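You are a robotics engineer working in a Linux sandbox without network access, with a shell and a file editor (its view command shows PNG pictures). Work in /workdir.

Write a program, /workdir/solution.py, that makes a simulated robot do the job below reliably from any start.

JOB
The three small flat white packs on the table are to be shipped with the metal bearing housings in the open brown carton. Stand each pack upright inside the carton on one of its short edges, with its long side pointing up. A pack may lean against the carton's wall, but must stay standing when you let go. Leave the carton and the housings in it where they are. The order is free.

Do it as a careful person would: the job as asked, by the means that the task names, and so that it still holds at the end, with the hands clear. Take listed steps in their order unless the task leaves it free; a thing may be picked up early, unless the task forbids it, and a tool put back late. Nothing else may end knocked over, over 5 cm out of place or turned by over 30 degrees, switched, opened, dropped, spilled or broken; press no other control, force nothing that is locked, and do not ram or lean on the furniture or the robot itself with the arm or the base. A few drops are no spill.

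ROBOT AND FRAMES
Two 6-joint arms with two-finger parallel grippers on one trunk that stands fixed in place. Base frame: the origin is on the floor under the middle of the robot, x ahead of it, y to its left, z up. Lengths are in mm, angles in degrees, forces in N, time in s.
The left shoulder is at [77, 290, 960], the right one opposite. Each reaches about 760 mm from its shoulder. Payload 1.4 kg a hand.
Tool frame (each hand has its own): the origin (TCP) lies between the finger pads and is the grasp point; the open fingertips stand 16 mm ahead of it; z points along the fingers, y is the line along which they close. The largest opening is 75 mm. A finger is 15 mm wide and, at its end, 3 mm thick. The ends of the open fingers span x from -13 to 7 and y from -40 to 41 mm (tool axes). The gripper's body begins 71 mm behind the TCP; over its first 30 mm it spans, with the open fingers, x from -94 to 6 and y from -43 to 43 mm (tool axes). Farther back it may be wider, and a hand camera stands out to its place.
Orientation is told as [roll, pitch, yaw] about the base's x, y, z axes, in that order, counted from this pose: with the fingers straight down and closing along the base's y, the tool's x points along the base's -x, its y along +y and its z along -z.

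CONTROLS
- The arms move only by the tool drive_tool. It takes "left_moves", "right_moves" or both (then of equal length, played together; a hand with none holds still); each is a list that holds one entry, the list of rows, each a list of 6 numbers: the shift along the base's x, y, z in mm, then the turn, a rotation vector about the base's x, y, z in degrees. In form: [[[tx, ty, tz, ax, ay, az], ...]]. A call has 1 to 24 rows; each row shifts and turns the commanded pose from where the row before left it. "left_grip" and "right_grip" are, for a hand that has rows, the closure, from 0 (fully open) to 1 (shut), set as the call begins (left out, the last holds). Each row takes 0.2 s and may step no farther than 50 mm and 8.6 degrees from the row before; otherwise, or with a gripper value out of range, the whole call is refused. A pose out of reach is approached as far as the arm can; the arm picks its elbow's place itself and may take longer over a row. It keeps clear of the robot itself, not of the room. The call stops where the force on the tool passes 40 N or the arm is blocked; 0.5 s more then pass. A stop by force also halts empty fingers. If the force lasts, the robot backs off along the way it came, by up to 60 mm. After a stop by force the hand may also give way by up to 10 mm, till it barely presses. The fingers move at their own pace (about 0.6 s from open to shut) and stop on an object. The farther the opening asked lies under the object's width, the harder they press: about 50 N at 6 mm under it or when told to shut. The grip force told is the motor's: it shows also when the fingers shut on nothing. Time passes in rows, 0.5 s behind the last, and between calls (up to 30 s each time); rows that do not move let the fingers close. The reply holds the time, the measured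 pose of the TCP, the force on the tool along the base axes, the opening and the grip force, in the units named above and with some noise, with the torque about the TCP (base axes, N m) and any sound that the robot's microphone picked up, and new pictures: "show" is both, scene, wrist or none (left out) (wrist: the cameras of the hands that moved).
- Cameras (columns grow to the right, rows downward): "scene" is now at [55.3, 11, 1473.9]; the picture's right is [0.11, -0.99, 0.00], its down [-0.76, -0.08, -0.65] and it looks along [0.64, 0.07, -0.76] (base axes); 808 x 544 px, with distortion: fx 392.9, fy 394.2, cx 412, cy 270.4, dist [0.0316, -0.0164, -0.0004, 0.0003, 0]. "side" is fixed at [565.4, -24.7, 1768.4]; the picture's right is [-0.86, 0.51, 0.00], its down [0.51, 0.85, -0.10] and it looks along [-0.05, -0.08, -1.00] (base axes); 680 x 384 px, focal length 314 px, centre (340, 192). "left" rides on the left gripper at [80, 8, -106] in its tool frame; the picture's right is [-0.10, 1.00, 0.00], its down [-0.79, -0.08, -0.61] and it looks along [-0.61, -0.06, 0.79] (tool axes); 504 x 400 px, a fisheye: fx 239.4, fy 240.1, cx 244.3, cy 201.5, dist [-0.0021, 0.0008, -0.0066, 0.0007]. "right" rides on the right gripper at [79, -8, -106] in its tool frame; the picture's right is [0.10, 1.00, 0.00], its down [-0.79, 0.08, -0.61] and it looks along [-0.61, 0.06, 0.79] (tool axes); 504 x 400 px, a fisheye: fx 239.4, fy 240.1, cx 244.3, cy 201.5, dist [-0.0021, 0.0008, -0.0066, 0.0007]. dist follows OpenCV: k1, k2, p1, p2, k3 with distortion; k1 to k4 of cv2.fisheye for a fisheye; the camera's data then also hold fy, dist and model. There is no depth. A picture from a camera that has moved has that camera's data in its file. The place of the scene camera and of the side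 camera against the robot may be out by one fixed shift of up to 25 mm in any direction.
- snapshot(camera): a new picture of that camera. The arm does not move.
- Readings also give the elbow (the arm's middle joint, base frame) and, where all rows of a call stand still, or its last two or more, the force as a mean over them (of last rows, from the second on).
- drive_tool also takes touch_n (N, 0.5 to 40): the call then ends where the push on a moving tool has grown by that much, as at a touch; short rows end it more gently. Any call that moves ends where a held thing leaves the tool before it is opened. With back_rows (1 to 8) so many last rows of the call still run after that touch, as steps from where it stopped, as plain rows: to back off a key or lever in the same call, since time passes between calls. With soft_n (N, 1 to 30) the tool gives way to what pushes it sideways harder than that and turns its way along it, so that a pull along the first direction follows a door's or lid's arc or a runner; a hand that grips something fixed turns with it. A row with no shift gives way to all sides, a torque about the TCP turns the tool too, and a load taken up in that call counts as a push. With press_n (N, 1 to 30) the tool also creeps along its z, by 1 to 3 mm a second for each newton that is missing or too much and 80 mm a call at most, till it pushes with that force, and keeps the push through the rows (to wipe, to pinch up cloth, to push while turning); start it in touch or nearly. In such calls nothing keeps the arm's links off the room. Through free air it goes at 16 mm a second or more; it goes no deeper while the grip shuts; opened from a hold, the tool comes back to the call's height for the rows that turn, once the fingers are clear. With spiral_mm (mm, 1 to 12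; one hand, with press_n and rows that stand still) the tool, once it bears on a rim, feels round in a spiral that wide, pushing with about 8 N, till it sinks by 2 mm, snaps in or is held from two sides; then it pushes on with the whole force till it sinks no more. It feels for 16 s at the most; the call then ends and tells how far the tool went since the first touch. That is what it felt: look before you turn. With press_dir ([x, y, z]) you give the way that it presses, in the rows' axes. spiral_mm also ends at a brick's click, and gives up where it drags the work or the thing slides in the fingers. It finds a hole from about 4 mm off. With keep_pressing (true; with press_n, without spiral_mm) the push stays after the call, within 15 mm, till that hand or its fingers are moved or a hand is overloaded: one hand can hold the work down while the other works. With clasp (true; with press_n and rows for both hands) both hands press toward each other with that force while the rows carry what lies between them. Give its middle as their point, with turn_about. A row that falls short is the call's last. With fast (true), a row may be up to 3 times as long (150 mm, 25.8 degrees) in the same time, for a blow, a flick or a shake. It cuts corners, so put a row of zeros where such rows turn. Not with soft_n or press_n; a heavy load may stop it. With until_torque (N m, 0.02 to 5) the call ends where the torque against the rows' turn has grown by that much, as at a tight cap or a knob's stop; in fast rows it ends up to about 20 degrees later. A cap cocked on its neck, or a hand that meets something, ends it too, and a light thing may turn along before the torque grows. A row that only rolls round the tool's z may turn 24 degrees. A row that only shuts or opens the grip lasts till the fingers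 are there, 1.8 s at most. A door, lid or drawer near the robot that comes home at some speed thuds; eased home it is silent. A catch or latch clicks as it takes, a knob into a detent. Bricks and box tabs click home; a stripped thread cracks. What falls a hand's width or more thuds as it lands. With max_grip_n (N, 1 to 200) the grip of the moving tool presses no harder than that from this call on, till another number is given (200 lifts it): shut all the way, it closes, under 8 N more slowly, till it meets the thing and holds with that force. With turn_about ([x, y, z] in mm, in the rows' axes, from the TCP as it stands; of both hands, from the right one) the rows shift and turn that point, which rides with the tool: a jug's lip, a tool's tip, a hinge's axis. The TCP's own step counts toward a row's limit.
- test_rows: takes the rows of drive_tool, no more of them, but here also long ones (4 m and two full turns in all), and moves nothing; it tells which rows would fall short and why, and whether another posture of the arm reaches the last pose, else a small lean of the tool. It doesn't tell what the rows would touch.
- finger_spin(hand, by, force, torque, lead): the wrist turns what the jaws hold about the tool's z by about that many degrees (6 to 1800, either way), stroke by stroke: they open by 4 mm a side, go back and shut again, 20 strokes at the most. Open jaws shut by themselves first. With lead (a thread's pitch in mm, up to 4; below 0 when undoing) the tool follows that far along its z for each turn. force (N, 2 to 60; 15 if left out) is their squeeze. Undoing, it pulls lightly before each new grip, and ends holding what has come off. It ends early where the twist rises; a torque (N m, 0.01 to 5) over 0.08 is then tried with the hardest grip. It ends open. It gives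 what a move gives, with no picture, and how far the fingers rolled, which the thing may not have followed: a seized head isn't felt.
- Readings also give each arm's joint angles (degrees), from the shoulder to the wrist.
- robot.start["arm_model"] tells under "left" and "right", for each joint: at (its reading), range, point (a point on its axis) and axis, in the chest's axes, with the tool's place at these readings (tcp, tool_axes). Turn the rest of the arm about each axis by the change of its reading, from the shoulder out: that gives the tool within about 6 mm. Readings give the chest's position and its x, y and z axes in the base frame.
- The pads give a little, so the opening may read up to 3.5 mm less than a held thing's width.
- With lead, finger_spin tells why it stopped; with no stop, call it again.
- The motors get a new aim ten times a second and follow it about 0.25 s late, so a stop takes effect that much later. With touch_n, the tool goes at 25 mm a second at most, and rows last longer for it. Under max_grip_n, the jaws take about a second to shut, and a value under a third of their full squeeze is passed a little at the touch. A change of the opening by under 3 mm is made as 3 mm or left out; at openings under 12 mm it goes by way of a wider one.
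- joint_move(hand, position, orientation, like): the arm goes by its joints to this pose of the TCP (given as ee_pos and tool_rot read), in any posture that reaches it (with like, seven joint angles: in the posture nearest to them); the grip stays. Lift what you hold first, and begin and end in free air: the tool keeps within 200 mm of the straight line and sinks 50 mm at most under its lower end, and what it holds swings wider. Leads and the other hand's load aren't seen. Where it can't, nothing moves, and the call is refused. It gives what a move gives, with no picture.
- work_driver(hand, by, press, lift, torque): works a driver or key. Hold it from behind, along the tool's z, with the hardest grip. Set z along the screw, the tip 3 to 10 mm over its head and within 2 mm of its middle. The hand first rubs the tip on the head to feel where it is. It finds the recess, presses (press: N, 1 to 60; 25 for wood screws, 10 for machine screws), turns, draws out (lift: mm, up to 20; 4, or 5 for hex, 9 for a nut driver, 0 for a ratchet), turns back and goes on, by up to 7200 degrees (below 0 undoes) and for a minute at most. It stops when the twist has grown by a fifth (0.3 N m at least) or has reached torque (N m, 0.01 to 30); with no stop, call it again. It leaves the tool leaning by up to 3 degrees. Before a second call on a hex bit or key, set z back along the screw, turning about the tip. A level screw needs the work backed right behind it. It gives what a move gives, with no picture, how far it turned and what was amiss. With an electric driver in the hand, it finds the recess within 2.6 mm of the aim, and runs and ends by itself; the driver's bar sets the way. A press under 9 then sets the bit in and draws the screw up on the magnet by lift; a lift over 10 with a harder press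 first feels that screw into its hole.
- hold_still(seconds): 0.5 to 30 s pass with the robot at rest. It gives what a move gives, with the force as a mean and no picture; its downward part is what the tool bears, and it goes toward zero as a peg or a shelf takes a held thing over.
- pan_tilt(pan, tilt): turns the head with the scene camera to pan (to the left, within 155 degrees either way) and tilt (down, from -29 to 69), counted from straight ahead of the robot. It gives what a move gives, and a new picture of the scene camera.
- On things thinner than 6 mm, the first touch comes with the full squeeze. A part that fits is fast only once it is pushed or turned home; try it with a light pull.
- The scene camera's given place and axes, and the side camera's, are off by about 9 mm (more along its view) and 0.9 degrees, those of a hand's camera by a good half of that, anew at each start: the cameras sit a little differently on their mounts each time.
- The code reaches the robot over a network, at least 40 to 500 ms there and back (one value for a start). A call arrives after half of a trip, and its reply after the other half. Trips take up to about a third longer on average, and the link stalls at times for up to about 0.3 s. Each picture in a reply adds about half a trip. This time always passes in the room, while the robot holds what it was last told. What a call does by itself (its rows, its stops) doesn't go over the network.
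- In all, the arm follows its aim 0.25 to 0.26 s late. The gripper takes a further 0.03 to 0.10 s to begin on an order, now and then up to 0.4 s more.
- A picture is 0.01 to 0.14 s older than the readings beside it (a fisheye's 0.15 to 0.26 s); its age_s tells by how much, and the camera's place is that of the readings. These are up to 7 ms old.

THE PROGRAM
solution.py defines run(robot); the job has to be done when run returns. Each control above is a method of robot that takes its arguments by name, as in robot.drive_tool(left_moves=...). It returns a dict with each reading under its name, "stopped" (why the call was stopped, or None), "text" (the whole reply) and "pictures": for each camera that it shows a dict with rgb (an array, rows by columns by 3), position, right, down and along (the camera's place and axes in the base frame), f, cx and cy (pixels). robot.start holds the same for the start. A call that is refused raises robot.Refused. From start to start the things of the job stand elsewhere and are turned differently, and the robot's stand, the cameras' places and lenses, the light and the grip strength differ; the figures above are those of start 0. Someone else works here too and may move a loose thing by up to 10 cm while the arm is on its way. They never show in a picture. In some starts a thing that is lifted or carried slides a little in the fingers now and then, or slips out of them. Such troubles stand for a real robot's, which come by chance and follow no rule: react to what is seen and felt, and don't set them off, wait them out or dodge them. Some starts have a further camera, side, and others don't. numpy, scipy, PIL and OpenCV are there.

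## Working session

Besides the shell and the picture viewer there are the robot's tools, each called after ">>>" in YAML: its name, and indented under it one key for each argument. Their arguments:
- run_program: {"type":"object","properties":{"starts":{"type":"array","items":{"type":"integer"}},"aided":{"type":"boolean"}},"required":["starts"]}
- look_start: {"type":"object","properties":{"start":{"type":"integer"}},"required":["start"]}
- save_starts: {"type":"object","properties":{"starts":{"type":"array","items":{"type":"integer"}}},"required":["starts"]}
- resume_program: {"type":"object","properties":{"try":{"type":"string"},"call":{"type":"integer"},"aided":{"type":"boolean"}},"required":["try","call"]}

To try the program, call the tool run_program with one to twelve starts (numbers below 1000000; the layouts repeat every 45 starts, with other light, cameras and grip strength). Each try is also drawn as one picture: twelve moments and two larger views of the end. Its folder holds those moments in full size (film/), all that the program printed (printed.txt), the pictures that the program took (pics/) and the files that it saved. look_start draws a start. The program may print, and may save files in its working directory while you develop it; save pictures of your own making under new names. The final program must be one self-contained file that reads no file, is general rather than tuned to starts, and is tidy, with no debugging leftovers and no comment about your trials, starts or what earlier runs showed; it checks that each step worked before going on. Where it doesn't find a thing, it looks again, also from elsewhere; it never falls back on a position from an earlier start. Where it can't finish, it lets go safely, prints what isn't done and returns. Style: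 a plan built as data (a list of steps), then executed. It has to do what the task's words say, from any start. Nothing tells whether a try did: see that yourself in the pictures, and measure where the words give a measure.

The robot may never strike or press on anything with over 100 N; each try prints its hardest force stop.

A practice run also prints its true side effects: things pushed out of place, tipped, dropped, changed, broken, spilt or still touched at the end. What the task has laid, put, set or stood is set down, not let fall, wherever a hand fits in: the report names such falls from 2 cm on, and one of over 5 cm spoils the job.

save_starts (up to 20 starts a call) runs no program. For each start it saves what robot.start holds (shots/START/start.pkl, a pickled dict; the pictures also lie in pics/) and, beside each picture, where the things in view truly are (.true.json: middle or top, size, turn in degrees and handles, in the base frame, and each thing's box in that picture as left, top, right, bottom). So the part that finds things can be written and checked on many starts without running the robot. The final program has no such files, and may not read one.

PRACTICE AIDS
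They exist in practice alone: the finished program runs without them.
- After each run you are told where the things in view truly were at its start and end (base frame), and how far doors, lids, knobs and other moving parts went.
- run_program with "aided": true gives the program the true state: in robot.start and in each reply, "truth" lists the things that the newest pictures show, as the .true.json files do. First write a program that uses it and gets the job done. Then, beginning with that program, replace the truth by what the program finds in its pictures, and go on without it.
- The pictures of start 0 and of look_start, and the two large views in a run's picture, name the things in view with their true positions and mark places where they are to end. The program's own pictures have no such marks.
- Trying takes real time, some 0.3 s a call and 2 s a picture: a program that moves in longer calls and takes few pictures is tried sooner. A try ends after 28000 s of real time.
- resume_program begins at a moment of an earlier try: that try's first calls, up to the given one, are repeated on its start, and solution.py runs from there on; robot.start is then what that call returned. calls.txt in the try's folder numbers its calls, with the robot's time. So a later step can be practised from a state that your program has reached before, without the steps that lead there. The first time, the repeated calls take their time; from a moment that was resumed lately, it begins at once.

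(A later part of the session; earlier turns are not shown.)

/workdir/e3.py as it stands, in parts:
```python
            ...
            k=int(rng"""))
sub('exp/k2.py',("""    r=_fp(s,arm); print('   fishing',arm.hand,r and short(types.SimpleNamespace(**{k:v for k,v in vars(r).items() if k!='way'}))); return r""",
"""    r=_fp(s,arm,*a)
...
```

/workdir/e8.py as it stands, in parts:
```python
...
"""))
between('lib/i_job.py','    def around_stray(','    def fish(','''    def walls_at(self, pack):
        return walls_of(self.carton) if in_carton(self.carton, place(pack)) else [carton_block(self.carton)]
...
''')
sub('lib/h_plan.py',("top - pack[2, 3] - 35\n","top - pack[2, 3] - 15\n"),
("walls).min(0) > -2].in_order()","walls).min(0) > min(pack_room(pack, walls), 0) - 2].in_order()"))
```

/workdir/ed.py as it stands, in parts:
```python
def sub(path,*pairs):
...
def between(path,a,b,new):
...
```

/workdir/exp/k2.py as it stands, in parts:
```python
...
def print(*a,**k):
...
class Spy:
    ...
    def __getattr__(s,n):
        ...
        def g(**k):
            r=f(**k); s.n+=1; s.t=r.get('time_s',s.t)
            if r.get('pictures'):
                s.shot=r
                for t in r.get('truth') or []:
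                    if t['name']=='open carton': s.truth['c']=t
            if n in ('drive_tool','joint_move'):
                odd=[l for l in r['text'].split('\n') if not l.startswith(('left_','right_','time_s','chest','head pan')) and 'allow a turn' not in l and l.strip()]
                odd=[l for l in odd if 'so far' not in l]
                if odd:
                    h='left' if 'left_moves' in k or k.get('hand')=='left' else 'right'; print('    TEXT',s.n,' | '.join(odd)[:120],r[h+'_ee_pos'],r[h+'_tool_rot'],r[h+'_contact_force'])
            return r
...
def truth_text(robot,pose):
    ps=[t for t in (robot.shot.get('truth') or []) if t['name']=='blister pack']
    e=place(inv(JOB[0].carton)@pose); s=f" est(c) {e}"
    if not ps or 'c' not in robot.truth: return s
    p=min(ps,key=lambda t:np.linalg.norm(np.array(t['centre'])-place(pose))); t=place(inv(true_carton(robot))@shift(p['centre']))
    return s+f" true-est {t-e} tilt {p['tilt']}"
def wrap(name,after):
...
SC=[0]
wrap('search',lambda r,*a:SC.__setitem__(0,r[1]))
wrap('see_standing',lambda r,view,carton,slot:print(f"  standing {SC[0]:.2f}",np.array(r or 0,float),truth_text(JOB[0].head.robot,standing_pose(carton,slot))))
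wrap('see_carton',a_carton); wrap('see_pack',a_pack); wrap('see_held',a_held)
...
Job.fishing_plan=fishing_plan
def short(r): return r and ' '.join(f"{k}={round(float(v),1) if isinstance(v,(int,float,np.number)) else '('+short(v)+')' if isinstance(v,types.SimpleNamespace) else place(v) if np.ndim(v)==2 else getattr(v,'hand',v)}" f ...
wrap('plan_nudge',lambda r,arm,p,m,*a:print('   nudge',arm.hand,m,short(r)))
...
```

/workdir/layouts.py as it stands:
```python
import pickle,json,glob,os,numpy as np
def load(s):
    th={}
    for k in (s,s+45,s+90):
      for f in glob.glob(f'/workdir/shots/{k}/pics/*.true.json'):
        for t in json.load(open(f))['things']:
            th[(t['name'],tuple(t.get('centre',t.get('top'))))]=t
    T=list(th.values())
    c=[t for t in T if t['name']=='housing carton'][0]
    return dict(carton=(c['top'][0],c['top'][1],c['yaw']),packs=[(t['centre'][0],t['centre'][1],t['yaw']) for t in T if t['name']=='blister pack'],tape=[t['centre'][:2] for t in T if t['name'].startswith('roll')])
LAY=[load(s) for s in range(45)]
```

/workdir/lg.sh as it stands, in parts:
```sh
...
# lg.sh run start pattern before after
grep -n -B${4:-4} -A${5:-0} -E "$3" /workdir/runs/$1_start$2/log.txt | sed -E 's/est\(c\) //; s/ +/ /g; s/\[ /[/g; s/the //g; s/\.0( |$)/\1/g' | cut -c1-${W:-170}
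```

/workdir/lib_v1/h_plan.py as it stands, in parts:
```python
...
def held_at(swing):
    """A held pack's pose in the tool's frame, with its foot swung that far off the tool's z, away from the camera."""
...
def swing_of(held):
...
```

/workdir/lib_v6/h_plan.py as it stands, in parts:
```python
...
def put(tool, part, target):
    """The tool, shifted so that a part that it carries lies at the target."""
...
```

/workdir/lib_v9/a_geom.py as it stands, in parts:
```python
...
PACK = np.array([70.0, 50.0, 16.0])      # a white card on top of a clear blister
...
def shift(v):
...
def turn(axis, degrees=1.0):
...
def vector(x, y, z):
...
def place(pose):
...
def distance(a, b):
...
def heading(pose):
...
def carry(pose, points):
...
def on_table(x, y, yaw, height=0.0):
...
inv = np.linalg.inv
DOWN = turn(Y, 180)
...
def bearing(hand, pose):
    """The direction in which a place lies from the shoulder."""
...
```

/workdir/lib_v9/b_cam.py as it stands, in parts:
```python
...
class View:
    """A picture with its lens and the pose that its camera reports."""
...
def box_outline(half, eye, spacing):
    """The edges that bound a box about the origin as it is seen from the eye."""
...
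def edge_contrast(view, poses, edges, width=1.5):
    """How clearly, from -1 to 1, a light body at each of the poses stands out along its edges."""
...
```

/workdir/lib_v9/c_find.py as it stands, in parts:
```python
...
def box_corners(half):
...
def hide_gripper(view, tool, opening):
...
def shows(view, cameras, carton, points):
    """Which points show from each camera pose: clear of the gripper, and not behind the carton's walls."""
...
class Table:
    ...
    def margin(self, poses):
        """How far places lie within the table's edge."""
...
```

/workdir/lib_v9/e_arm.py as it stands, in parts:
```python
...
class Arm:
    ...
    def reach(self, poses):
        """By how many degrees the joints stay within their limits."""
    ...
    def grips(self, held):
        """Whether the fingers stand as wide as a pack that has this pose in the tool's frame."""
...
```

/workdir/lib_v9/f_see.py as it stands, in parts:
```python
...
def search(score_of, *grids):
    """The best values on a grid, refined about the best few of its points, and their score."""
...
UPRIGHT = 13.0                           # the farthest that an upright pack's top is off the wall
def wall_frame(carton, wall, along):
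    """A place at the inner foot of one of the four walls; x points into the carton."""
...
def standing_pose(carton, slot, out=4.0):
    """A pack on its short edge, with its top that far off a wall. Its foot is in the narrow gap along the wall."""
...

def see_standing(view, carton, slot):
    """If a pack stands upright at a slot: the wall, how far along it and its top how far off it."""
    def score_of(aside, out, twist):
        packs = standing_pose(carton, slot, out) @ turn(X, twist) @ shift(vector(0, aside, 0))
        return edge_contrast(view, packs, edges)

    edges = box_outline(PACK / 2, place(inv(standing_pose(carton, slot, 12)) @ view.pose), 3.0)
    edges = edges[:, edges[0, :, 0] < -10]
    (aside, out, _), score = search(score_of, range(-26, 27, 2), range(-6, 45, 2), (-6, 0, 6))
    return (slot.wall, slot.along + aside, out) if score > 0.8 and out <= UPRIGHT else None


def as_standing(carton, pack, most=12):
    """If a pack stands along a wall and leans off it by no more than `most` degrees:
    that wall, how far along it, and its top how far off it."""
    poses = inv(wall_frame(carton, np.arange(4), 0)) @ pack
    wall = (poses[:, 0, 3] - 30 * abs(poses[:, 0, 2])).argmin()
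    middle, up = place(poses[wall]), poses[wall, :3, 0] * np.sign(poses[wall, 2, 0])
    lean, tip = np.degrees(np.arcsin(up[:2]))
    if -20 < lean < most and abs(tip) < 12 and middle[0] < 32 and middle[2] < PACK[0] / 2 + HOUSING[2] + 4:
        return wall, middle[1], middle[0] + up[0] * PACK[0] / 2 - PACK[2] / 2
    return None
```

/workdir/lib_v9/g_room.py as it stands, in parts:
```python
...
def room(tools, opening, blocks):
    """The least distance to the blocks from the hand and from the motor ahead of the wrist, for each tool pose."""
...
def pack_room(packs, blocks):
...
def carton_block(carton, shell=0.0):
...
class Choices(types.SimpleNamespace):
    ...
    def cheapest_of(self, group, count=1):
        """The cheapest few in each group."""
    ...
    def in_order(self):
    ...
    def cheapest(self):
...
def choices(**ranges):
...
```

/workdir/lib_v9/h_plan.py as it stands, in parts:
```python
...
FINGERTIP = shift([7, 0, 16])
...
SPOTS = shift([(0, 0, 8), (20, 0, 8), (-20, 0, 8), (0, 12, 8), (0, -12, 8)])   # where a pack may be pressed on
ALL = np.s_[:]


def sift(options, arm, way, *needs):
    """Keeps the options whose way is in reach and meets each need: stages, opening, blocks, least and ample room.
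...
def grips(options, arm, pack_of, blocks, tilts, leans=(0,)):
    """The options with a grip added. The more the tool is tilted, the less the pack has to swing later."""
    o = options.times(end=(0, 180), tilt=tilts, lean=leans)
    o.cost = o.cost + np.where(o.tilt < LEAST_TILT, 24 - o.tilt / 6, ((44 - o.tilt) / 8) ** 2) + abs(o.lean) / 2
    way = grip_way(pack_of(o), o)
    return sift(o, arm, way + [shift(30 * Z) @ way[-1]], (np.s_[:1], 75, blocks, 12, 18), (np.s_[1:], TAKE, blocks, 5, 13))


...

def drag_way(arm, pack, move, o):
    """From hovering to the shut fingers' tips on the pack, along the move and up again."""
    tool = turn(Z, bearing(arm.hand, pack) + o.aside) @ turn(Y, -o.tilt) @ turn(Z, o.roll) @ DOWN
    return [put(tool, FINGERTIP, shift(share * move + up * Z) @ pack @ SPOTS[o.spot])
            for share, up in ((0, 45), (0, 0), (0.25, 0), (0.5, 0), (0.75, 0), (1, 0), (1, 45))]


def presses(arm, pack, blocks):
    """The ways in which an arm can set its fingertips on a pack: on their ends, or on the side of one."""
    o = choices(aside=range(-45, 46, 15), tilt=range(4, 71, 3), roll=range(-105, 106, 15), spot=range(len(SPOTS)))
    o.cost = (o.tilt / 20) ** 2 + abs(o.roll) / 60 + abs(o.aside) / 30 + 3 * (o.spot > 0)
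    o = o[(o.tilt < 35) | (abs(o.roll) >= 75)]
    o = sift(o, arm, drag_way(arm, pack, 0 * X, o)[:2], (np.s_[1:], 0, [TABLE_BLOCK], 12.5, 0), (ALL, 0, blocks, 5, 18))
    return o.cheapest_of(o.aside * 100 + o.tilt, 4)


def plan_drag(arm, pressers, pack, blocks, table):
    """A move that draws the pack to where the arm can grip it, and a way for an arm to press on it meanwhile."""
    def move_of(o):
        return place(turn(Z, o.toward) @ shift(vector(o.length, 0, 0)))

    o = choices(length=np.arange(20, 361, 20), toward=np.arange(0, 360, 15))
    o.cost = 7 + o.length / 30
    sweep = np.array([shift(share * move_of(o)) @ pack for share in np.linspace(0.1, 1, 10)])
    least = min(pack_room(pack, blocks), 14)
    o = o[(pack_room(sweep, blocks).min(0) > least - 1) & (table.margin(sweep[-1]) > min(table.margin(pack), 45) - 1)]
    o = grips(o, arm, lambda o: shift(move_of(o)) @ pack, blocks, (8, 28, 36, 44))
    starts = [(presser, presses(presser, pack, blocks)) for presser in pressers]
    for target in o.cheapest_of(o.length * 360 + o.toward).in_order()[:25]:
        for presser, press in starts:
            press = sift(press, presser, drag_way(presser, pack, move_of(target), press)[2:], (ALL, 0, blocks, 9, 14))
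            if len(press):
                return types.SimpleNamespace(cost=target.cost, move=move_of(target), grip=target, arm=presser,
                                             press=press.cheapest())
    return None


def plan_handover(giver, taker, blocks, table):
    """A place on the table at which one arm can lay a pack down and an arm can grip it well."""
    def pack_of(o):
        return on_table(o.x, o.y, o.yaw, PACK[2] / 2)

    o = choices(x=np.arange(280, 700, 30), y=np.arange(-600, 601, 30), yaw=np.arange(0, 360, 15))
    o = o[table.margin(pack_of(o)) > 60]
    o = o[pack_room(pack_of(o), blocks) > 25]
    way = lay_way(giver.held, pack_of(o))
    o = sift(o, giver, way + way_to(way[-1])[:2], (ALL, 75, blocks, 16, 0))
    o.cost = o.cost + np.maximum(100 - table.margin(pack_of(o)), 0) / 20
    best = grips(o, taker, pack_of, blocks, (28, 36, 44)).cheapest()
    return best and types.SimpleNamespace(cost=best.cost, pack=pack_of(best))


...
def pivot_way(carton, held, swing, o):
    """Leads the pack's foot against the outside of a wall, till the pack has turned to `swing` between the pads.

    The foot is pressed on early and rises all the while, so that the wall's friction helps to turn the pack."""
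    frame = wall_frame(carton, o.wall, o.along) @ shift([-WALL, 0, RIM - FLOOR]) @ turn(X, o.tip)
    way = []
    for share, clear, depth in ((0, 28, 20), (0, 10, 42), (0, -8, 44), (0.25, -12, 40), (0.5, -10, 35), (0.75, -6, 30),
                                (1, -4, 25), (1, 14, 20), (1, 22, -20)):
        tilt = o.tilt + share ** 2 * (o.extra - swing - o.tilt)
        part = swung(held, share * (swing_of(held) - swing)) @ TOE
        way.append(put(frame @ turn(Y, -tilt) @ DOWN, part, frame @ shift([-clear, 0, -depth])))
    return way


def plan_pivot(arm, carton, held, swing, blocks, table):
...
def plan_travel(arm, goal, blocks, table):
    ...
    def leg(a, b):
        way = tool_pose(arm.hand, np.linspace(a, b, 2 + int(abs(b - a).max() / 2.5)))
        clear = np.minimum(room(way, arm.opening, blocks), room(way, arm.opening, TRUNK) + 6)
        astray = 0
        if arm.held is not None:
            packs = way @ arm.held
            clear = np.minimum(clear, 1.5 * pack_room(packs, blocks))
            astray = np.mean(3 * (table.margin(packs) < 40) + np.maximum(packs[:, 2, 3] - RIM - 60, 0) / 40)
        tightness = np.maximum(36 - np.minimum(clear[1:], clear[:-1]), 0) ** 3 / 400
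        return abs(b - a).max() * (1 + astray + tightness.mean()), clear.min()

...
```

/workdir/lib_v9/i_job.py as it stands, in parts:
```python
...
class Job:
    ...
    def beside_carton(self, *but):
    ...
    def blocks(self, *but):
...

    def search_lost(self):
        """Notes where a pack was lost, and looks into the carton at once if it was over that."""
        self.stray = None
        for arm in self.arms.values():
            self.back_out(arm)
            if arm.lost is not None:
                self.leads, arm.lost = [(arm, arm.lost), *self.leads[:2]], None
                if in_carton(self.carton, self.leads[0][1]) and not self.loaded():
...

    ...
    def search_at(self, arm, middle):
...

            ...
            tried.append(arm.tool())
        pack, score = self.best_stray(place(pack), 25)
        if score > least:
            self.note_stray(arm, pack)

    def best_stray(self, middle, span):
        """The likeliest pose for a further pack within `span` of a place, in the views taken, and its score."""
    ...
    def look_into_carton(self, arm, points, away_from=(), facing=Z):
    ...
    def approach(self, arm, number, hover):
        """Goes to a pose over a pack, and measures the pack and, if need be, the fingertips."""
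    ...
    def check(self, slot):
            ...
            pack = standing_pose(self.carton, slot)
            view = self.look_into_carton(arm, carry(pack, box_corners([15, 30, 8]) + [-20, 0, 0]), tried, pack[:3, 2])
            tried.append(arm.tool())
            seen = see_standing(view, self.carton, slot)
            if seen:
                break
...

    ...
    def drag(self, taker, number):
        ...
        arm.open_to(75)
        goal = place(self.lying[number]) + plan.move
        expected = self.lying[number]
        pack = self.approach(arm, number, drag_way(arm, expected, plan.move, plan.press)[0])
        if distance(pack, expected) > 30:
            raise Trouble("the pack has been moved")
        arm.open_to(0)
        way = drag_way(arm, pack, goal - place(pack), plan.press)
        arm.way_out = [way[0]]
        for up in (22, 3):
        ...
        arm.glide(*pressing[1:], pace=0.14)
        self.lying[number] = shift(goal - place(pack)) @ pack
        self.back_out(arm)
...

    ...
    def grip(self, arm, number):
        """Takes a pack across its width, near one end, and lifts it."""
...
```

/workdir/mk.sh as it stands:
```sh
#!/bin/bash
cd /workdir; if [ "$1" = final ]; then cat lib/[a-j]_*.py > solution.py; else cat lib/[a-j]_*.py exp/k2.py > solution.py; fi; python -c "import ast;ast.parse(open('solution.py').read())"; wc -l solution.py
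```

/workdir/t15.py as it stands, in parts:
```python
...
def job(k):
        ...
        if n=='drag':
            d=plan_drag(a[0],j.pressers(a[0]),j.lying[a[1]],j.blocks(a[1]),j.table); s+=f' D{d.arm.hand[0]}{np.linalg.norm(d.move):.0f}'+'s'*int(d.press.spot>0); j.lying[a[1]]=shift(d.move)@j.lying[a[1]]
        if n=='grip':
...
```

```bash
cd /workdir && cat > t94.py <<'E'
from dev import *
def match(sightings,slot,half,span=26):
    def pose(carton,out): return standing_pose(carton,slot,out)@shift((PACK[0]/2-half[0])*X)
    def score_of(aside,out,twist):
        return np.mean([edge_contrast(view,pose(carton,out)@turn(X,twist)@shift(vector(0,aside,0)),e[:,e[0,:,0]<25-half[0]]) for (view,carton),e in zip(sightings,edges)],0)
    edges=[box_outline(half,place(inv(pose(carton,12))@view.pose),3.0) for view,carton in sightings]
    return search(score_of,range(-span,span+1,2),range(-6,45,2),(-6,0,6))
rows=[]
for f in sorted(glob.glob('runs/0[345]*/log.pkl')):
    try: L=pickle.load(open(f,'rb'))
    except Exception: continue
    groups=collections.defaultdict(list)
    for i,e in enumerate(L):
        if e.get('step') not in ('check','search','search_lost') or 'tool' not in e or not e['truth'] or e['held'] is not None: continue
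        c=[t for t in e['truth'] if t['name']=='open carton']
        if not c: continue
        Ct=on_table(*c[0]['centre'][:2],c[0]['yaw'])
        if abs((heading(e['carton'])-c[0]['yaw']+180)%360-180)>90: Ct=Ct@turn(Z,180)
        ps=[(place(inv(Ct)@shift(t['centre'])),t) for t in e['truth'] if t['name']=='blister pack' and t['tilt']>75]
        for p,t in ps:
            if abs(p[0])<110 and abs(p[1])<70 and (abs(p[0])>88 or abs(p[1])>50) and (p[2]<31 or e['step']=='check' and f>'runs/042'): groups[tuple((p/4).round())].append((i,e,p))
    for g in groups.values():
        p=g[0][2]; loc=[place(inv(wall_frame(np.eye(4),w,0))@shift(p)) for w in range(4)]; w=int(np.argmin([l[0] for l in loc]))
        slot=types.SimpleNamespace(wall=w,along=loc[w][1]+(0 if p[2]>33 else 30)); S=[]
        for i,e,_ in g:
            v=View(e['pic']); v.pose=e['cam']; hide_gripper(v,e['tool'],e['opening'])
            if shows(v,v.pose,e['carton'],carry(standing_pose(e['carton'],slot),box_corners([15,30,8])+[-20,0,0])).mean()>0.7 and all(distance(v.pose,u.pose)>40 for u,_ in S): S.append((v,e['carton']))
        out=[]
        for n in range(1,min(len(S),3)+1):
            (a,o,_),s=match(S[:n],slot,PACK/2)
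            s2=match(S[:n],types.SimpleNamespace(wall=w,along=slot.along+a),PACK[[1,0,2]]/2,20)[1]
            out+=[f'{s:.2f}/{s2:.2f}({o:.0f})']
        if out: rows.append((round(p[2]),f[5:17],*out))
for r in sorted(rows):
    if r[0]<34 or len(r)>3: print(*r)
E
OMP_NUM_THREADS=1 timeout 575 python t94.py | tail -70
```

```text
28 031_start101 0.85/1.00(12) 0.73/0.95(12)
28 035_start69/ 0.50/0.99(24) 0.50/0.99(10) 0.43/0.94(4)
28 036_start46/ 0.73/0.97(18) 0.54/0.86(23)
28 036_start50/ 0.86/0.86(0) 0.59/0.83(10) 0.52/0.42(39)
28 036_start55/ 0.79/0.89(1) 0.76/0.93(2)
38 043_start141 0.75/0.66(40) 0.60/0.66(1) 0.57/0.65(0)
38 043_start141 1.00/0.80(2) 1.00/0.47(2) 1.00/0.33(2)
38 043_start151 0.98/0.77(4) 0.85/0.37(3) 0.86/0.42(3)
38 043_start151 1.00/0.76(2) 0.98/0.65(2)
38 043_start166 0.74/0.78(3) 0.76/0.71(0)
38 043_start166 0.96/0.63(3) 0.91/0.44(5) 0.92/0.25(5)
38 043_start166 1.00/0.78(6) 0.85/0.52(7)
38 043_start186 0.66/0.67(5) 0.57/0.66(2) 0.64/0.71(2)
38 043_start186 0.75/0.82(43) 0.67/0.69(43) 0.60/0.53(43)
38 043_start187 0.97/0.79(6) 0.96/0.66(5) 0.97/0.53(5)
38 043_start190 0.99/0.73(7) 0.83/0.60(7) 0.74/0.52(6)
38 043_start190 1.00/0.75(7) 0.95/0.48(5) 0.86/0.40(6)
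38 043_start202 1.00/0.67(4) 0.93/0.56(6) 0.85/0.43(5)
38 043_start202 1.00/0.68(5) 0.76/0.48(6)
38 043_start202 1.00/0.68(8) 0.99/0.50(8) 0.99/0.48(9)
38 043_start97/ 1.00/0.82(4) 1.00/0.50(4)
38 043_start97/ 1.00/0.83(5) 0.90/0.50(7) 0.92/0.54(7)
38 050_start187 0.95/0.97(4) 0.94/0.84(5) 0.94/0.65(5)
38 050_start187 1.00/0.90(3) 0.96/0.54(1)
38 051_start135 0.92/0.77(2) 0.96/0.52(2)
38 051_start135 1.00/0.74(3) 1.00/0.68(2)
38 051_start141 0.76/0.84(40) 0.59/0.64(3) 0.50/0.53(-4)
38 051_start141 0.79/0.70(2) 0.57/0.65(0) 0.55/0.55(0)
38 051_start141 1.00/0.70(1) 1.00/0.36(1) 1.00/0.26(1)
38 051_start148 0.67/0.68(44) 0.68/0.63(4)
38 051_start148 0.98/0.77(5) 0.84/0.74(4)
38 051_start148 1.00/0.69(2) 0.99/0.43(1) 0.98/0.42(1)
38 051_start165 1.00/0.88(6) 0.86/0.60(6) 0.88/0.61(6)
38 051_start165 1.00/0.91(5) 1.00/0.63(4)
38 051_start187 1.00/0.82(6) 0.98/0.57(7)
38 051_start187 1.00/0.91(2) 1.00/0.65(2) 0.99/0.55(1)
38 051_start193 1.00/0.63(1) 1.00/0.65(1)
38 051_start51/ 0.90/0.92(6) 0.90/0.85(5)
38 051_start51/ 1.00/0.76(0) 0.97/0.27(-1)
38 051_start97/ 1.00/0.84(5) 0.87/0.55(7)
38 051_start97/ 1.00/0.87(3) 1.00/0.67(3) 0.94/0.45(1)
39 043_start187 0.89/0.79(18) 0.86/0.64(18) 0.87/0.61(18)
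39 043_start97/ 0.93/0.79(17) 0.88/0.76(16) 0.83/0.74(17)
39 051_start97/ 0.93/0.81(19) 0.88/0.81(17) 0.87/0.70(18)
58 043_start141 0.79/0.73(8) 0.64/0.53(11)
```

```bash
cd /workdir && cat > t95.py <<'E'
from t15 import *
j=job(31); j.lying={0:on_table(641,-182,171,8)}
arm=j.arms['right']; pack=j.lying[0]; blocks=j.blocks(0); table=j.table
def move_of(o): return place(turn(Z, o.toward) @ shift(vector(o.length, 0, 0)))
print(table.margin(pack),[round(float(pack_room(pack,[b]))) for b in blocks],j.rolls)
o = choices(length=np.arange(20, 361, 20), toward=np.arange(0, 360, 15))
o.cost = 7 + o.length / 30
sweep = np.array([shift(share * move_of(o)) @ pack for share in np.linspace(0.1, 1, 10)])
least = min(pack_room(pack, blocks), 14)
a=(pack_room(sweep, blocks).min(0) > least - 1); b=(table.margin(sweep[-1]) > min(table.margin(pack), 45) - 1)
print(a.sum(),b.sum(),(a&b).sum()); o=o[a&b]
print({int(t):int(o.length[o.toward==t].max()) for t in set(o.toward)})
for h,arm in j.arms.items():
    g = grips(o, arm, lambda o: shift(move_of(o)) @ pack, blocks, (8, 28, 36, 44)); print(h,len(g),[(int(t.length),int(t.toward),round(t.cost)) for t in g.cheapest_of(g.length * 360 + g.toward).in_order()[:25]])
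    p=presses(arm,pack,blocks); print(len(p))
E
OMP_NUM_THREADS=1 python t95.py
```

```text
68.0 [480, 177, 219, 171, 15] [([554.0, 375.0], 50)]
175 238 39
{0: 140, 225: 20, 330: 40, 300: 20, 270: 20, 15: 160, 240: 20, 210: 40, 345: 80, 315: 20, 285: 20, 30: 180, 255: 20}
left 0 []
0
right 0 []
301
```

```bash
cd /workdir && cat > e9.py <<'E'
from ed import *
between('lib/f_see.py','def see_standing(','def as_standing(','''def wall_match(sightings, slot, half):
    """Where a box of these half sizes (height, width, thickness) best stands by a slot in all the views, and its score."""
    def pose_in(carton, out):
        return standing_pose(carton, slot, out) @ shift((PACK[0] / 2 - half[0]) * X)

    def score_of(aside, out, twist):
        return np.mean([edge_contrast(view, pose_in(carton, out) @ turn(X, twist) @ shift(vector(0, aside, 0)), top)
                        for (view, carton), top in zip(sightings, tops)], axis=0)

    outlines = [box_outline(half, place(inv(pose_in(carton, 12)) @ view.pose), 3.0) for view, carton in sightings]
    tops = [edges[:, edges[0, :, 0] < 25 - half[0]] for edges in outlines]
    (aside, out, _), score = search(score_of, range(-26, 27, 2), range(-6, 45, 2), (-6, 0, 6))
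    return types.SimpleNamespace(wall=slot.wall, along=slot.along + aside, out=out), score


def see_standing(sightings, slot):
    """If a pack stands upright at a slot, rather than on a long edge: the wall, how far along it, its top how far off it."""
    seen, score = wall_match(sightings, slot, PACK / 2)
    fallen = wall_match(sightings, seen, PACK[[1, 0, 2]] / 2)[1]
    return (seen.wall, seen.along, seen.out) if score > max(0.8, fallen + 0.04) and seen.out <= UPRIGHT else None


''')
sub('lib/i_job.py',('''            view = self.look_into_carton(arm, carry(pack, box_corners([15, 30, 8]) + [-20, 0, 0]), tried, pack[:3, 2])
            tried.append(arm.tool())
            seen = see_standing(view, self.carton, slot)
''','''            self.look_into_carton(arm, carry(pack, box_corners([15, 30, 8]) + [-20, 0, 0]), tried, pack[:3, 2])
            tried.append(arm.tool())
            seen = see_standing(self.sightings[-2:], slot)
'''),('''            pack, score = self.best_stray(place(pack), 25)
            seen = score > 2.5''','''            pack, score = max((self.best_stray(place(pack), span) for span in (25, 70)), key=lambda found: found[1])
            seen = score > 2.5'''),
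('''        goal = place(self.lying[number]) + plan.move
        expected = self.lying[number]
        pack = self.approach(arm, number, drag_way(arm, expected, plan.move, plan.press)[0])
''','''        expected = self.lying[number]
        pack = self.approach(arm, number, drag_way(arm, expected, plan.path, plan.press)[0])
'''),('''        way = drag_way(arm, pack, goal - place(pack), plan.press)
''','''        path = plan.path + np.outer(DRAG_SHARES, place(expected) - place(pack))
        way = drag_way(arm, pack, path, plan.press)
'''),('shift(goal - place(pack)) @ pack','shift(path[-1]) @ pack'))
between('lib/h_plan.py','def drag_way(','def presses(','''def drag_path(o):
    """The shifts that a pack goes through as it is drawn along; it may first swerve round something."""
    return np.array([place(turn(Z, o.toward) @ shift(vector(share * o.length, min(4 * share, (1 - share) / 0.75) * o.swerve, 0)))
                     for share in DRAG_SHARES])


def drag_way(arm, pack, path, o):
    """From hovering to the shut fingers' tips on the pack, along the path and up again."""
    tool = turn(Z, bearing(arm.hand, pack) + o.aside) @ turn(Y, -o.tilt) @ turn(Z, o.roll) @ DOWN
    return [put(tool, FINGERTIP, shift(move) @ pack @ SPOTS[o.spot]) for move in (45 * Z, *path, path[-1] + 45 * Z)]


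''')
sub('lib/h_plan.py',("drag_way(arm, pack, 0 * X, o)[:2]","drag_way(arm, pack, [0 * X], o)[:2]"),
("ALL = np.s_[:]\n","DRAG_SHARES = np.linspace(0, 1, 5)\nALL = np.s_[:]\n"),
("3 * (table.margin(packs) < 40) +","np.clip((150 - table.margin(packs)) / 37, 0, 3) +"))
between('lib/h_plan.py','def plan_drag(','def plan_handover(','''def plan_drag(arm, pressers, pack, blocks, table):
    """A path that draws the pack to where the arm can grip it, and a way for an arm to press on it meanwhile."""
    o = choices(length=np.arange(20, 361, 20), toward=np.arange(0, 360, 15), swerve=(0, -20, 20, -40, 40))
    o.cost = 7 + o.length / 30 + abs(o.swerve) / 10
    path = drag_path(o)
    sweep = shift(np.concatenate([path[:-1] + share * np.diff(path, axis=0) for share in (1 / 3, 2 / 3, 1)])) @ pack
    o = o[(pack_room(sweep, blocks).min(0) > min(pack_room(pack, blocks), 14) - 1)
          & (table.margin(sweep).min(0) > min(table.margin(pack), 45) - 1)]
    o = grips(o.cheapest_of(o.length * 360 + o.toward), arm, lambda o: shift(drag_path(o)[-1]) @ pack, blocks, (8, 28, 36, 44))
    starts = [(presser, presses(presser, pack, blocks)) for presser in pressers]
    for target in o.cheapest_of(o.length * 360 + o.toward).in_order()[:25]:
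        path = drag_path(target)
        for presser, press in starts:
            press = sift(press, presser, drag_way(presser, pack, path, press)[2:], (ALL, 0, blocks, 9, 14))
            if len(press):
                return types.SimpleNamespace(cost=target.cost, path=path, grip=target, arm=presser, press=press.cheapest())
    return None


''')
sub('exp/k2.py',("""lambda r,view,carton,slot:print(f"  standing {SC[0]:.2f}",np.array(r or 0,float),truth_text(JOB[0].head.robot,standing_pose(carton,slot))))""",
"""lambda r,S,slot:(print("  standing",'/'.join(WM),np.array(r or 0,float),truth_text(JOB[0].head.robot,standing_pose(S[-1][1],slot))),WM.clear()))
WM=[]; wrap('wall_match',lambda r,*a:WM.append(f"{r[1]:.2f}"))"""),("place(v) if np.ndim(v)==2 else","(place(v) if len(v)==4 else v[-1]) if np.ndim(v)==2 else"))
sub('t15.py',("np.linalg.norm(d.move)","np.linalg.norm(d.path[-1])"),("shift(d.move)","shift(d.path[-1])"),("+'s'*int(d.press.spot>0)","+'s'*int(d.press.spot>0)+'~'*int(d.grip.swerve!=0)"))
E
python e9.py && OMP_NUM_THREADS=1 python t92.py | cut -c1-600
```

```text
68.0 [340.  78. 750.] 0.0 [480, 177, 219, 171, 15]
left None 0 58 0
None
right None 301 499 301
namespace(cost=np.float64(13.0), path=array([[   0. ,    0. ,    0. ],
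       [ -30. ,  -20. ,    0. ],
       [ -60. ,  -13.3,    0. ],
       [ -90. ,   -6.7,    0. ],
       [-120. ,    0. ,    0. ]]), grip=namespace(cost=np.float64(13.0), length=np.int64(120), toward=np.int64(180), swerve=np.int64(20), end=np.int64(180), tilt=np.int64(44), lean=np.int64(0)), arm=<dev.Arm object at 0x7f007173a210>, press=namespace(cost=np.float64(2.5893038944687166), aside=np.int64(0), tilt=np.int64(16), roll=np.int64(-105), spot=np.int64(0)))
```

```bash
cd /workdir && for s in 148 193; do grep -B4 -A3 "no place to turn" runs/051_start$s/log.txt | sed -E 's/ +/ /g' | cut -c1-150; echo; done; (OMP_NUM_THREADS=1 python t15.py $(seq 0 22) > v/p1.txt 2>&1 &) ; OMP_NUM_THREADS=1 timeout 570 python t15.py $(seq 23 44) > v/p2.txt 2>&1; cat v/p1.txt v/p2.txt | grep -E "NO-|!!!|~|Error|place" | cut -c1-200; wc -l v/p1.txt v/p2.txt
```

```text
 [16] pack 1 [549.5 317.8 96.6] est(c) [-304.6 -82.7 8. ] true-est [-1. -3. 0.] tilt 0
 [17] pack 1 [550.2 318.2 96.7] est(c) [-305.2 -82.1 8. ] true-est [-0.4 -3.5 0. ] tilt 0
#92 t151.4 turn the pack upright left -17
 plan_pivot None
trouble: there is no place to turn the pack upright
#92 t151.4 survey the table
 TEXT 93 stopped in row 5 (left hand): the held thing left the tool; the commanded pose is now the measured one [541.5, 330.5, 883.5] [1.8, -30.4, -84
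trouble: the pack slipped out of the fingers
--
 [20] pack 1 [562.6 326.6 108.6] est(c) [-314.8 -69.3 8. ] true-est [-0.5 -4.2 0. ] tilt 0
 [21] pack 1 [562.8 326.9 108.7] est(c) [-315. -69.1 8. ] true-est [-0.3 -4.4 0. ] tilt 0
#110 t184.4 turn the pack upright left -34
 plan_pivot None
trouble: there is no place to turn the pack upright
#110 t184.4 survey the table
 [22] carton 0.87 (110,) [632.9 8.3 -89.7] swing 61.9 pinch [-20.1 0. 3.7] est(c) [-14.8 -50.1 207.9] true-est [ 1. 1.3 -2.9] tilt 4
 [23] carton 0.72 (25,) [632.5 9.2 -89.6] swing 61.9 pinch [-20.1 0. 3.7] est(c) [-103.1 -4.5 208.7] true-est [-2. -0.7 -2.7] tilt 4

 [16] pack 1 [554.7 313.9 95.8] est(c) [-304.9 -81.1 8. ] true-est [-0.6 -4.6 0. ] tilt 0
 [17] pack 1 [554.7 314.2 95.9] est(c) [-305.1 -81. 8. ] true-est [-0.5 -4.7 0. ] tilt 0
#92 t140.7 turn the pack upright left -17
 plan_pivot None
trouble: there is no place to turn the pack upright
#92 t140.7 survey the table
 [18] carton 0.79 (110,) [634.1 5.9 -90.1] swing 57.9 pinch [-18.2 0. 4. ] est(c) [-24.5 -57.6 196.3] true-est [2.5 2.9 1.7] tilt 5
 [19] carton 0.99 (25,) [634. 4.1 -90.7] swing 57.9 pinch [-18.2 0. 4. ] est(c) [ 25.5 -25.9 213.5] true-est [-0.9 3.5 -0.5] tilt 36

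1 25s  Gl36 .P8 .L2 | Dl100 Gl44 .P2 .L3 | Dr120 Gr28 NO-pivot 3s
3 40s  Gl28 NO-pivot 0s
4 27s  .Gl40 .P3 .L2 | Gl28 NO-pivot 1s
5 24s  Gr44 ..P2 .L3 | .Gl44 .P2 ..L1 | Gl28 NO-pivot 3s
13 13s  Gl44 P9 .L14r7d9t24 | Gl28 NO-pivot 1s
15 22s  Gl44 ..P1 .L3 | .Gl28 NO-pivot 1s
26 17s  Gr44 .P5 .L3r7 | Gl28 NO-pivot 1s
29 19s  Gl44 ..P3 ..L0 | .Gl28 NO-pivot 2s
32 19s  Gr44 .P1 ..L1 | Gl28 NO-pivot 2s
39 23s  Gl28 NO-pivot 0s
  20 v/p1.txt
  22 v/p2.txt
  42 total
```

```bash
cd /workdir && cat > t96.py <<'E'
from t15 import *
for k,hand in ((3,'left'),(39,'left'),(7,'left')):
  j=job(k); arm=j.arms[hand]; j.lying={}
  for b in (50,54,58,62,66):
    held=held_at(b); carton=j.carton; swing=-21
    o = choices(wall=range(4), along=np.arange(-72, 73, 24), tip=np.arange(-48, 49, 12), tilt=np.arange(-24, 61, 8), extra=(0, 12, 24))
    rise = swing_of(held) + o.tilt
    o = o[((o.wall % 2 == 1) | (abs(o.along) < 30)) & (rise < 78) & (rise >= o.extra) & (o.extra - swing < 62)]
    way=np.array(pivot_way(carton, held, swing, o)); ok=arm.reach(way).min(0)>3.5
    r=room(way[:,ok],50,[carton_block(carton)]); i=r[::2].min(0).argmax()
    p=plan_pivot(arm,carton,held,swing,j.beside_carton(),j.table)
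    print(k,b,ok.sum(),r[:,i],o.tilt[ok][i],o.tip[ok][i],p and (round(p.cost),int(p.tilt),int(p.tip)))
E
OMP_NUM_THREADS=1 python t96.py; diff <(sed -n '/^def pivot_way/,/^def slot_swing/p' lib_v8/h_plan.py) <(sed -n '/^def pivot_way/,/^def slot_swing/p' lib/h_plan.py)
```

```text
3 50 826 [60.5 34.  17.3 18.4 20.5 22.2 25.5 36.5 76.6] 24 0 (2, 0, 0)
3 54 681 [54.3 27.3 11.7 14.8 18.4 21.9 25.5 36.5 76.6] 16 0 (8, 8, 0)
3 58 688 [52.7 25.2  9.5 14.7 19.4 21.8 25.5 36.5 76.6] 16 0 (11, 8, 0)
3 62 545 [41.6 14.4  4.3  9.9 14.9 21.6 25.5 36.5 76.6] 0 0 None
3 66 554 [43.9 15.5  2.7 11.1 18.  21.4 25.5 36.5 76.6] 8 0 None
39 50 1032 [60.5 34.  17.3 18.4 20.5 22.2 25.5 36.5 76.6] 24 0 (5, 0, 0)
39 54 844 [54.3 27.3 11.7 14.8 18.4 21.9 25.5 36.5 76.6] 16 0 (11, 8, 0)
39 58 857 [52.7 25.2  9.5 14.7 19.4 21.8 25.5 36.5 76.6] 16 0 (14, 8, 0)
39 62 668 [41.6 14.4  4.3  9.9 14.9 21.6 25.5 36.5 76.6] 0 0 None
39 66 681 [43.9 15.5  2.7 11.1 18.  21.4 25.5 36.5 76.6] 8 0 None
7 50 500 [60.5 34.  17.3 18.4 20.5 22.2 25.5 36.5 76.6] 24 0 (5, 8, 0)
7 54 394 [54.3 27.3 11.7 14.8 18.4 21.9 25.5 36.5 76.6] 16 0 (8, 8, 0)
7 58 392 [52.7 25.2  9.5 14.7 19.4 21.8 25.5 36.5 76.6] 16 0 (11, 8, 0)
7 62 275 [46.4 18.   3.8 11.2 17.4 21.5 25.5 36.5 76.6] 8 0 None
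7 66 274 [43.9 15.5  2.7 11.1 18.  21.4 25.5 36.5 76.6] 8 0 None
4c4
<     The foot rises a little all the while, so that the wall never pushes along the pack."""
---
>     The foot is pressed on early and rises all the while, so that the wall's friction helps to turn the pack."""
7c7
<     for share, clear, depth in ((0, 28, 20), (0, 10, 42), (0, 0, 42), (0.25, 0, 36), (0.5, 0, 31), (0.75, -1, 27),
---
>     for share, clear, depth in ((0, 28, 20), (0, 10, 42), (0, -8, 44), (0.25, -12, 40), (0.5, -10, 35), (0.75, -6, 30),
9c9
<         tilt = (1 - share) * o.tilt + share * (o.extra - swing)
---
>         tilt = o.tilt + share ** 2 * (o.extra - swing - o.tilt)
19c19
<     o.cost = (np.maximum(rise - 40, 0) / 10) ** 2 + (o.tip / 24) ** 2 + o.extra / 10 + abs(o.along) / 72
---
>     o.cost = (np.maximum(rise - 40, 0) / 8) ** 2 + (o.tip / 24) ** 2 + o.extra / 10 + abs(o.along) / 72
```

```bash
cd /workdir && cat > e9.py <<'E'
from ed import *
sub('lib/h_plan.py',("((44 - o.tilt) / 8) ** 2","((44 - o.tilt) / 5) ** 2"),
("""    way = []
    for share, clear, depth in ((0, 28, 20), (0, 10, 42), (0, -8, 44), (0.25, -12, 40), (0.5, -10, 35), (0.75, -6, 30),
                                (1, -4, 25), (1, 14, 20), (1, 22, -20)):
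""","""    way, flatness = [], max(swing_of(held) - 57, 0)
    for share, clear, depth in ((0, 28, 20), (0, 10, 42), (0, flatness - 8, 44), (0.25, flatness / 2 - 12, 40),
                                (0.5, -10, 35), (0.75, -6, 30), (1, -4, 25), (1, 14, 20), (1, 22, -20)):
"""))
E
python e9.py; OMP_NUM_THREADS=1 python t96.py | cut -c1-100 | grep -E " 6[26] "; (OMP_NUM_THREADS=1 python t15.py 1 3 4 5 13 6 7 > v/p1.txt 2>&1 &) ; OMP_NUM_THREADS=1 timeout 570 python t15.py 15 26 29 32 39 31 > v/p2.txt 2>&1; sleep 20; cat v/p1.txt v/p2.txt
```

```text
3 62 550 [46.4 18.   7.6 13.1 17.4 21.5 25.5 36.5 76.6] 8 0 (15, 8, 0)
3 66 558 [43.9 15.5  9.  15.3 18.  21.4 25.5 36.5 76.6] 8 0 (19, 8, 0)
39 62 676 [46.4 18.   7.6 13.1 17.4 21.5 25.5 36.5 76.6] 8 0 (17, 8, 0)
39 66 693 [43.9 15.5  9.  15.3 18.  21.4 25.5 36.5 76.6] 8 0 (21, 8, 0)
7 62 276 [46.4 18.   7.6 13.1 17.4 21.5 25.5 36.5 76.6] 8 0 (14, 8, 0)
7 66 283 [43.9 15.5  9.  15.3 18.  21.4 25.5 36.5 76.6] 8 0 (18, 8, 0)
1 38s  Gl36 .P8 .L3r7 | Dl100 Gl44 .P2 .L2 | Dr220 .Gl44 ..P2 .L3 | 4s
3 43s  Gl32 .P11 .L2 | Dr60 Gr44 ..P2 .L1 | Dl80 Gl44 ..P1 .L1 | 7s
4 33s  .Gl40 .P3 .L2 | Dl20 Gl44 .P2 ..L0 | Dl80 .Gl40 ..P3 ..L0 | 6s
5 26s  Gr44 ..P2 .L3 | .Gl44 .P2 ..L1 | Gl32 P12 ..L0 | 4s
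13 20s  Gl44 P9 .L14r7d9t24 | Dl60 Gl44 ..P8 ..L27r16d16t-24 | Gl32 ..P15 .L20r16d16 | 2s
6 18s  Gr44 P9 .L43r16d35 | Gl44 ..P9 .L35r7d35t24 | Gl44 ..P9 .L31r16d26 | 2s
22 50s  Gl40 .P3 .L2 | Gl28 NO-pivot 1s
15 40s  Gl44 ..P1 .L3 | Dl60 Gl44 .P1 .L2 | ..Gl32 ..P11 ..L1 | 6s
26 18s  Gr44 .P5 .L3r7 | Gl32 ..P13 ..L4t18 | Dl280 Gl44 ..P3 .L1 | 5s
29 43s  Gl44 ..P3 ..L0 | Gl36 ..P10 .L1 | Dl40 .Gl44 ..P3 .L0 | 6s
32 23s  Gr44 .P1 ..L1 | Gl36 ..P12 .L3 | Dl60~ Gl36 ..P12 .L1 | 4s
39 28s  Gr44 P9 .L12r7d9t-24 | Gl32 ..P14 .L1 | Dl220s .Gl44 ..P3 .L1 | 4s
31 16s  Gr44 ..P5 .L7t24 | Dl140 .Gr44 ..P5 .L17r11d16 | Dl300 .Gr44 .P6 .L9d9t-24 | 4s
```

```bash
cd /workdir && pkill -f t15.py; ./mk.sh; cp -r lib lib_v10
```

```text
2373 solution.py
```

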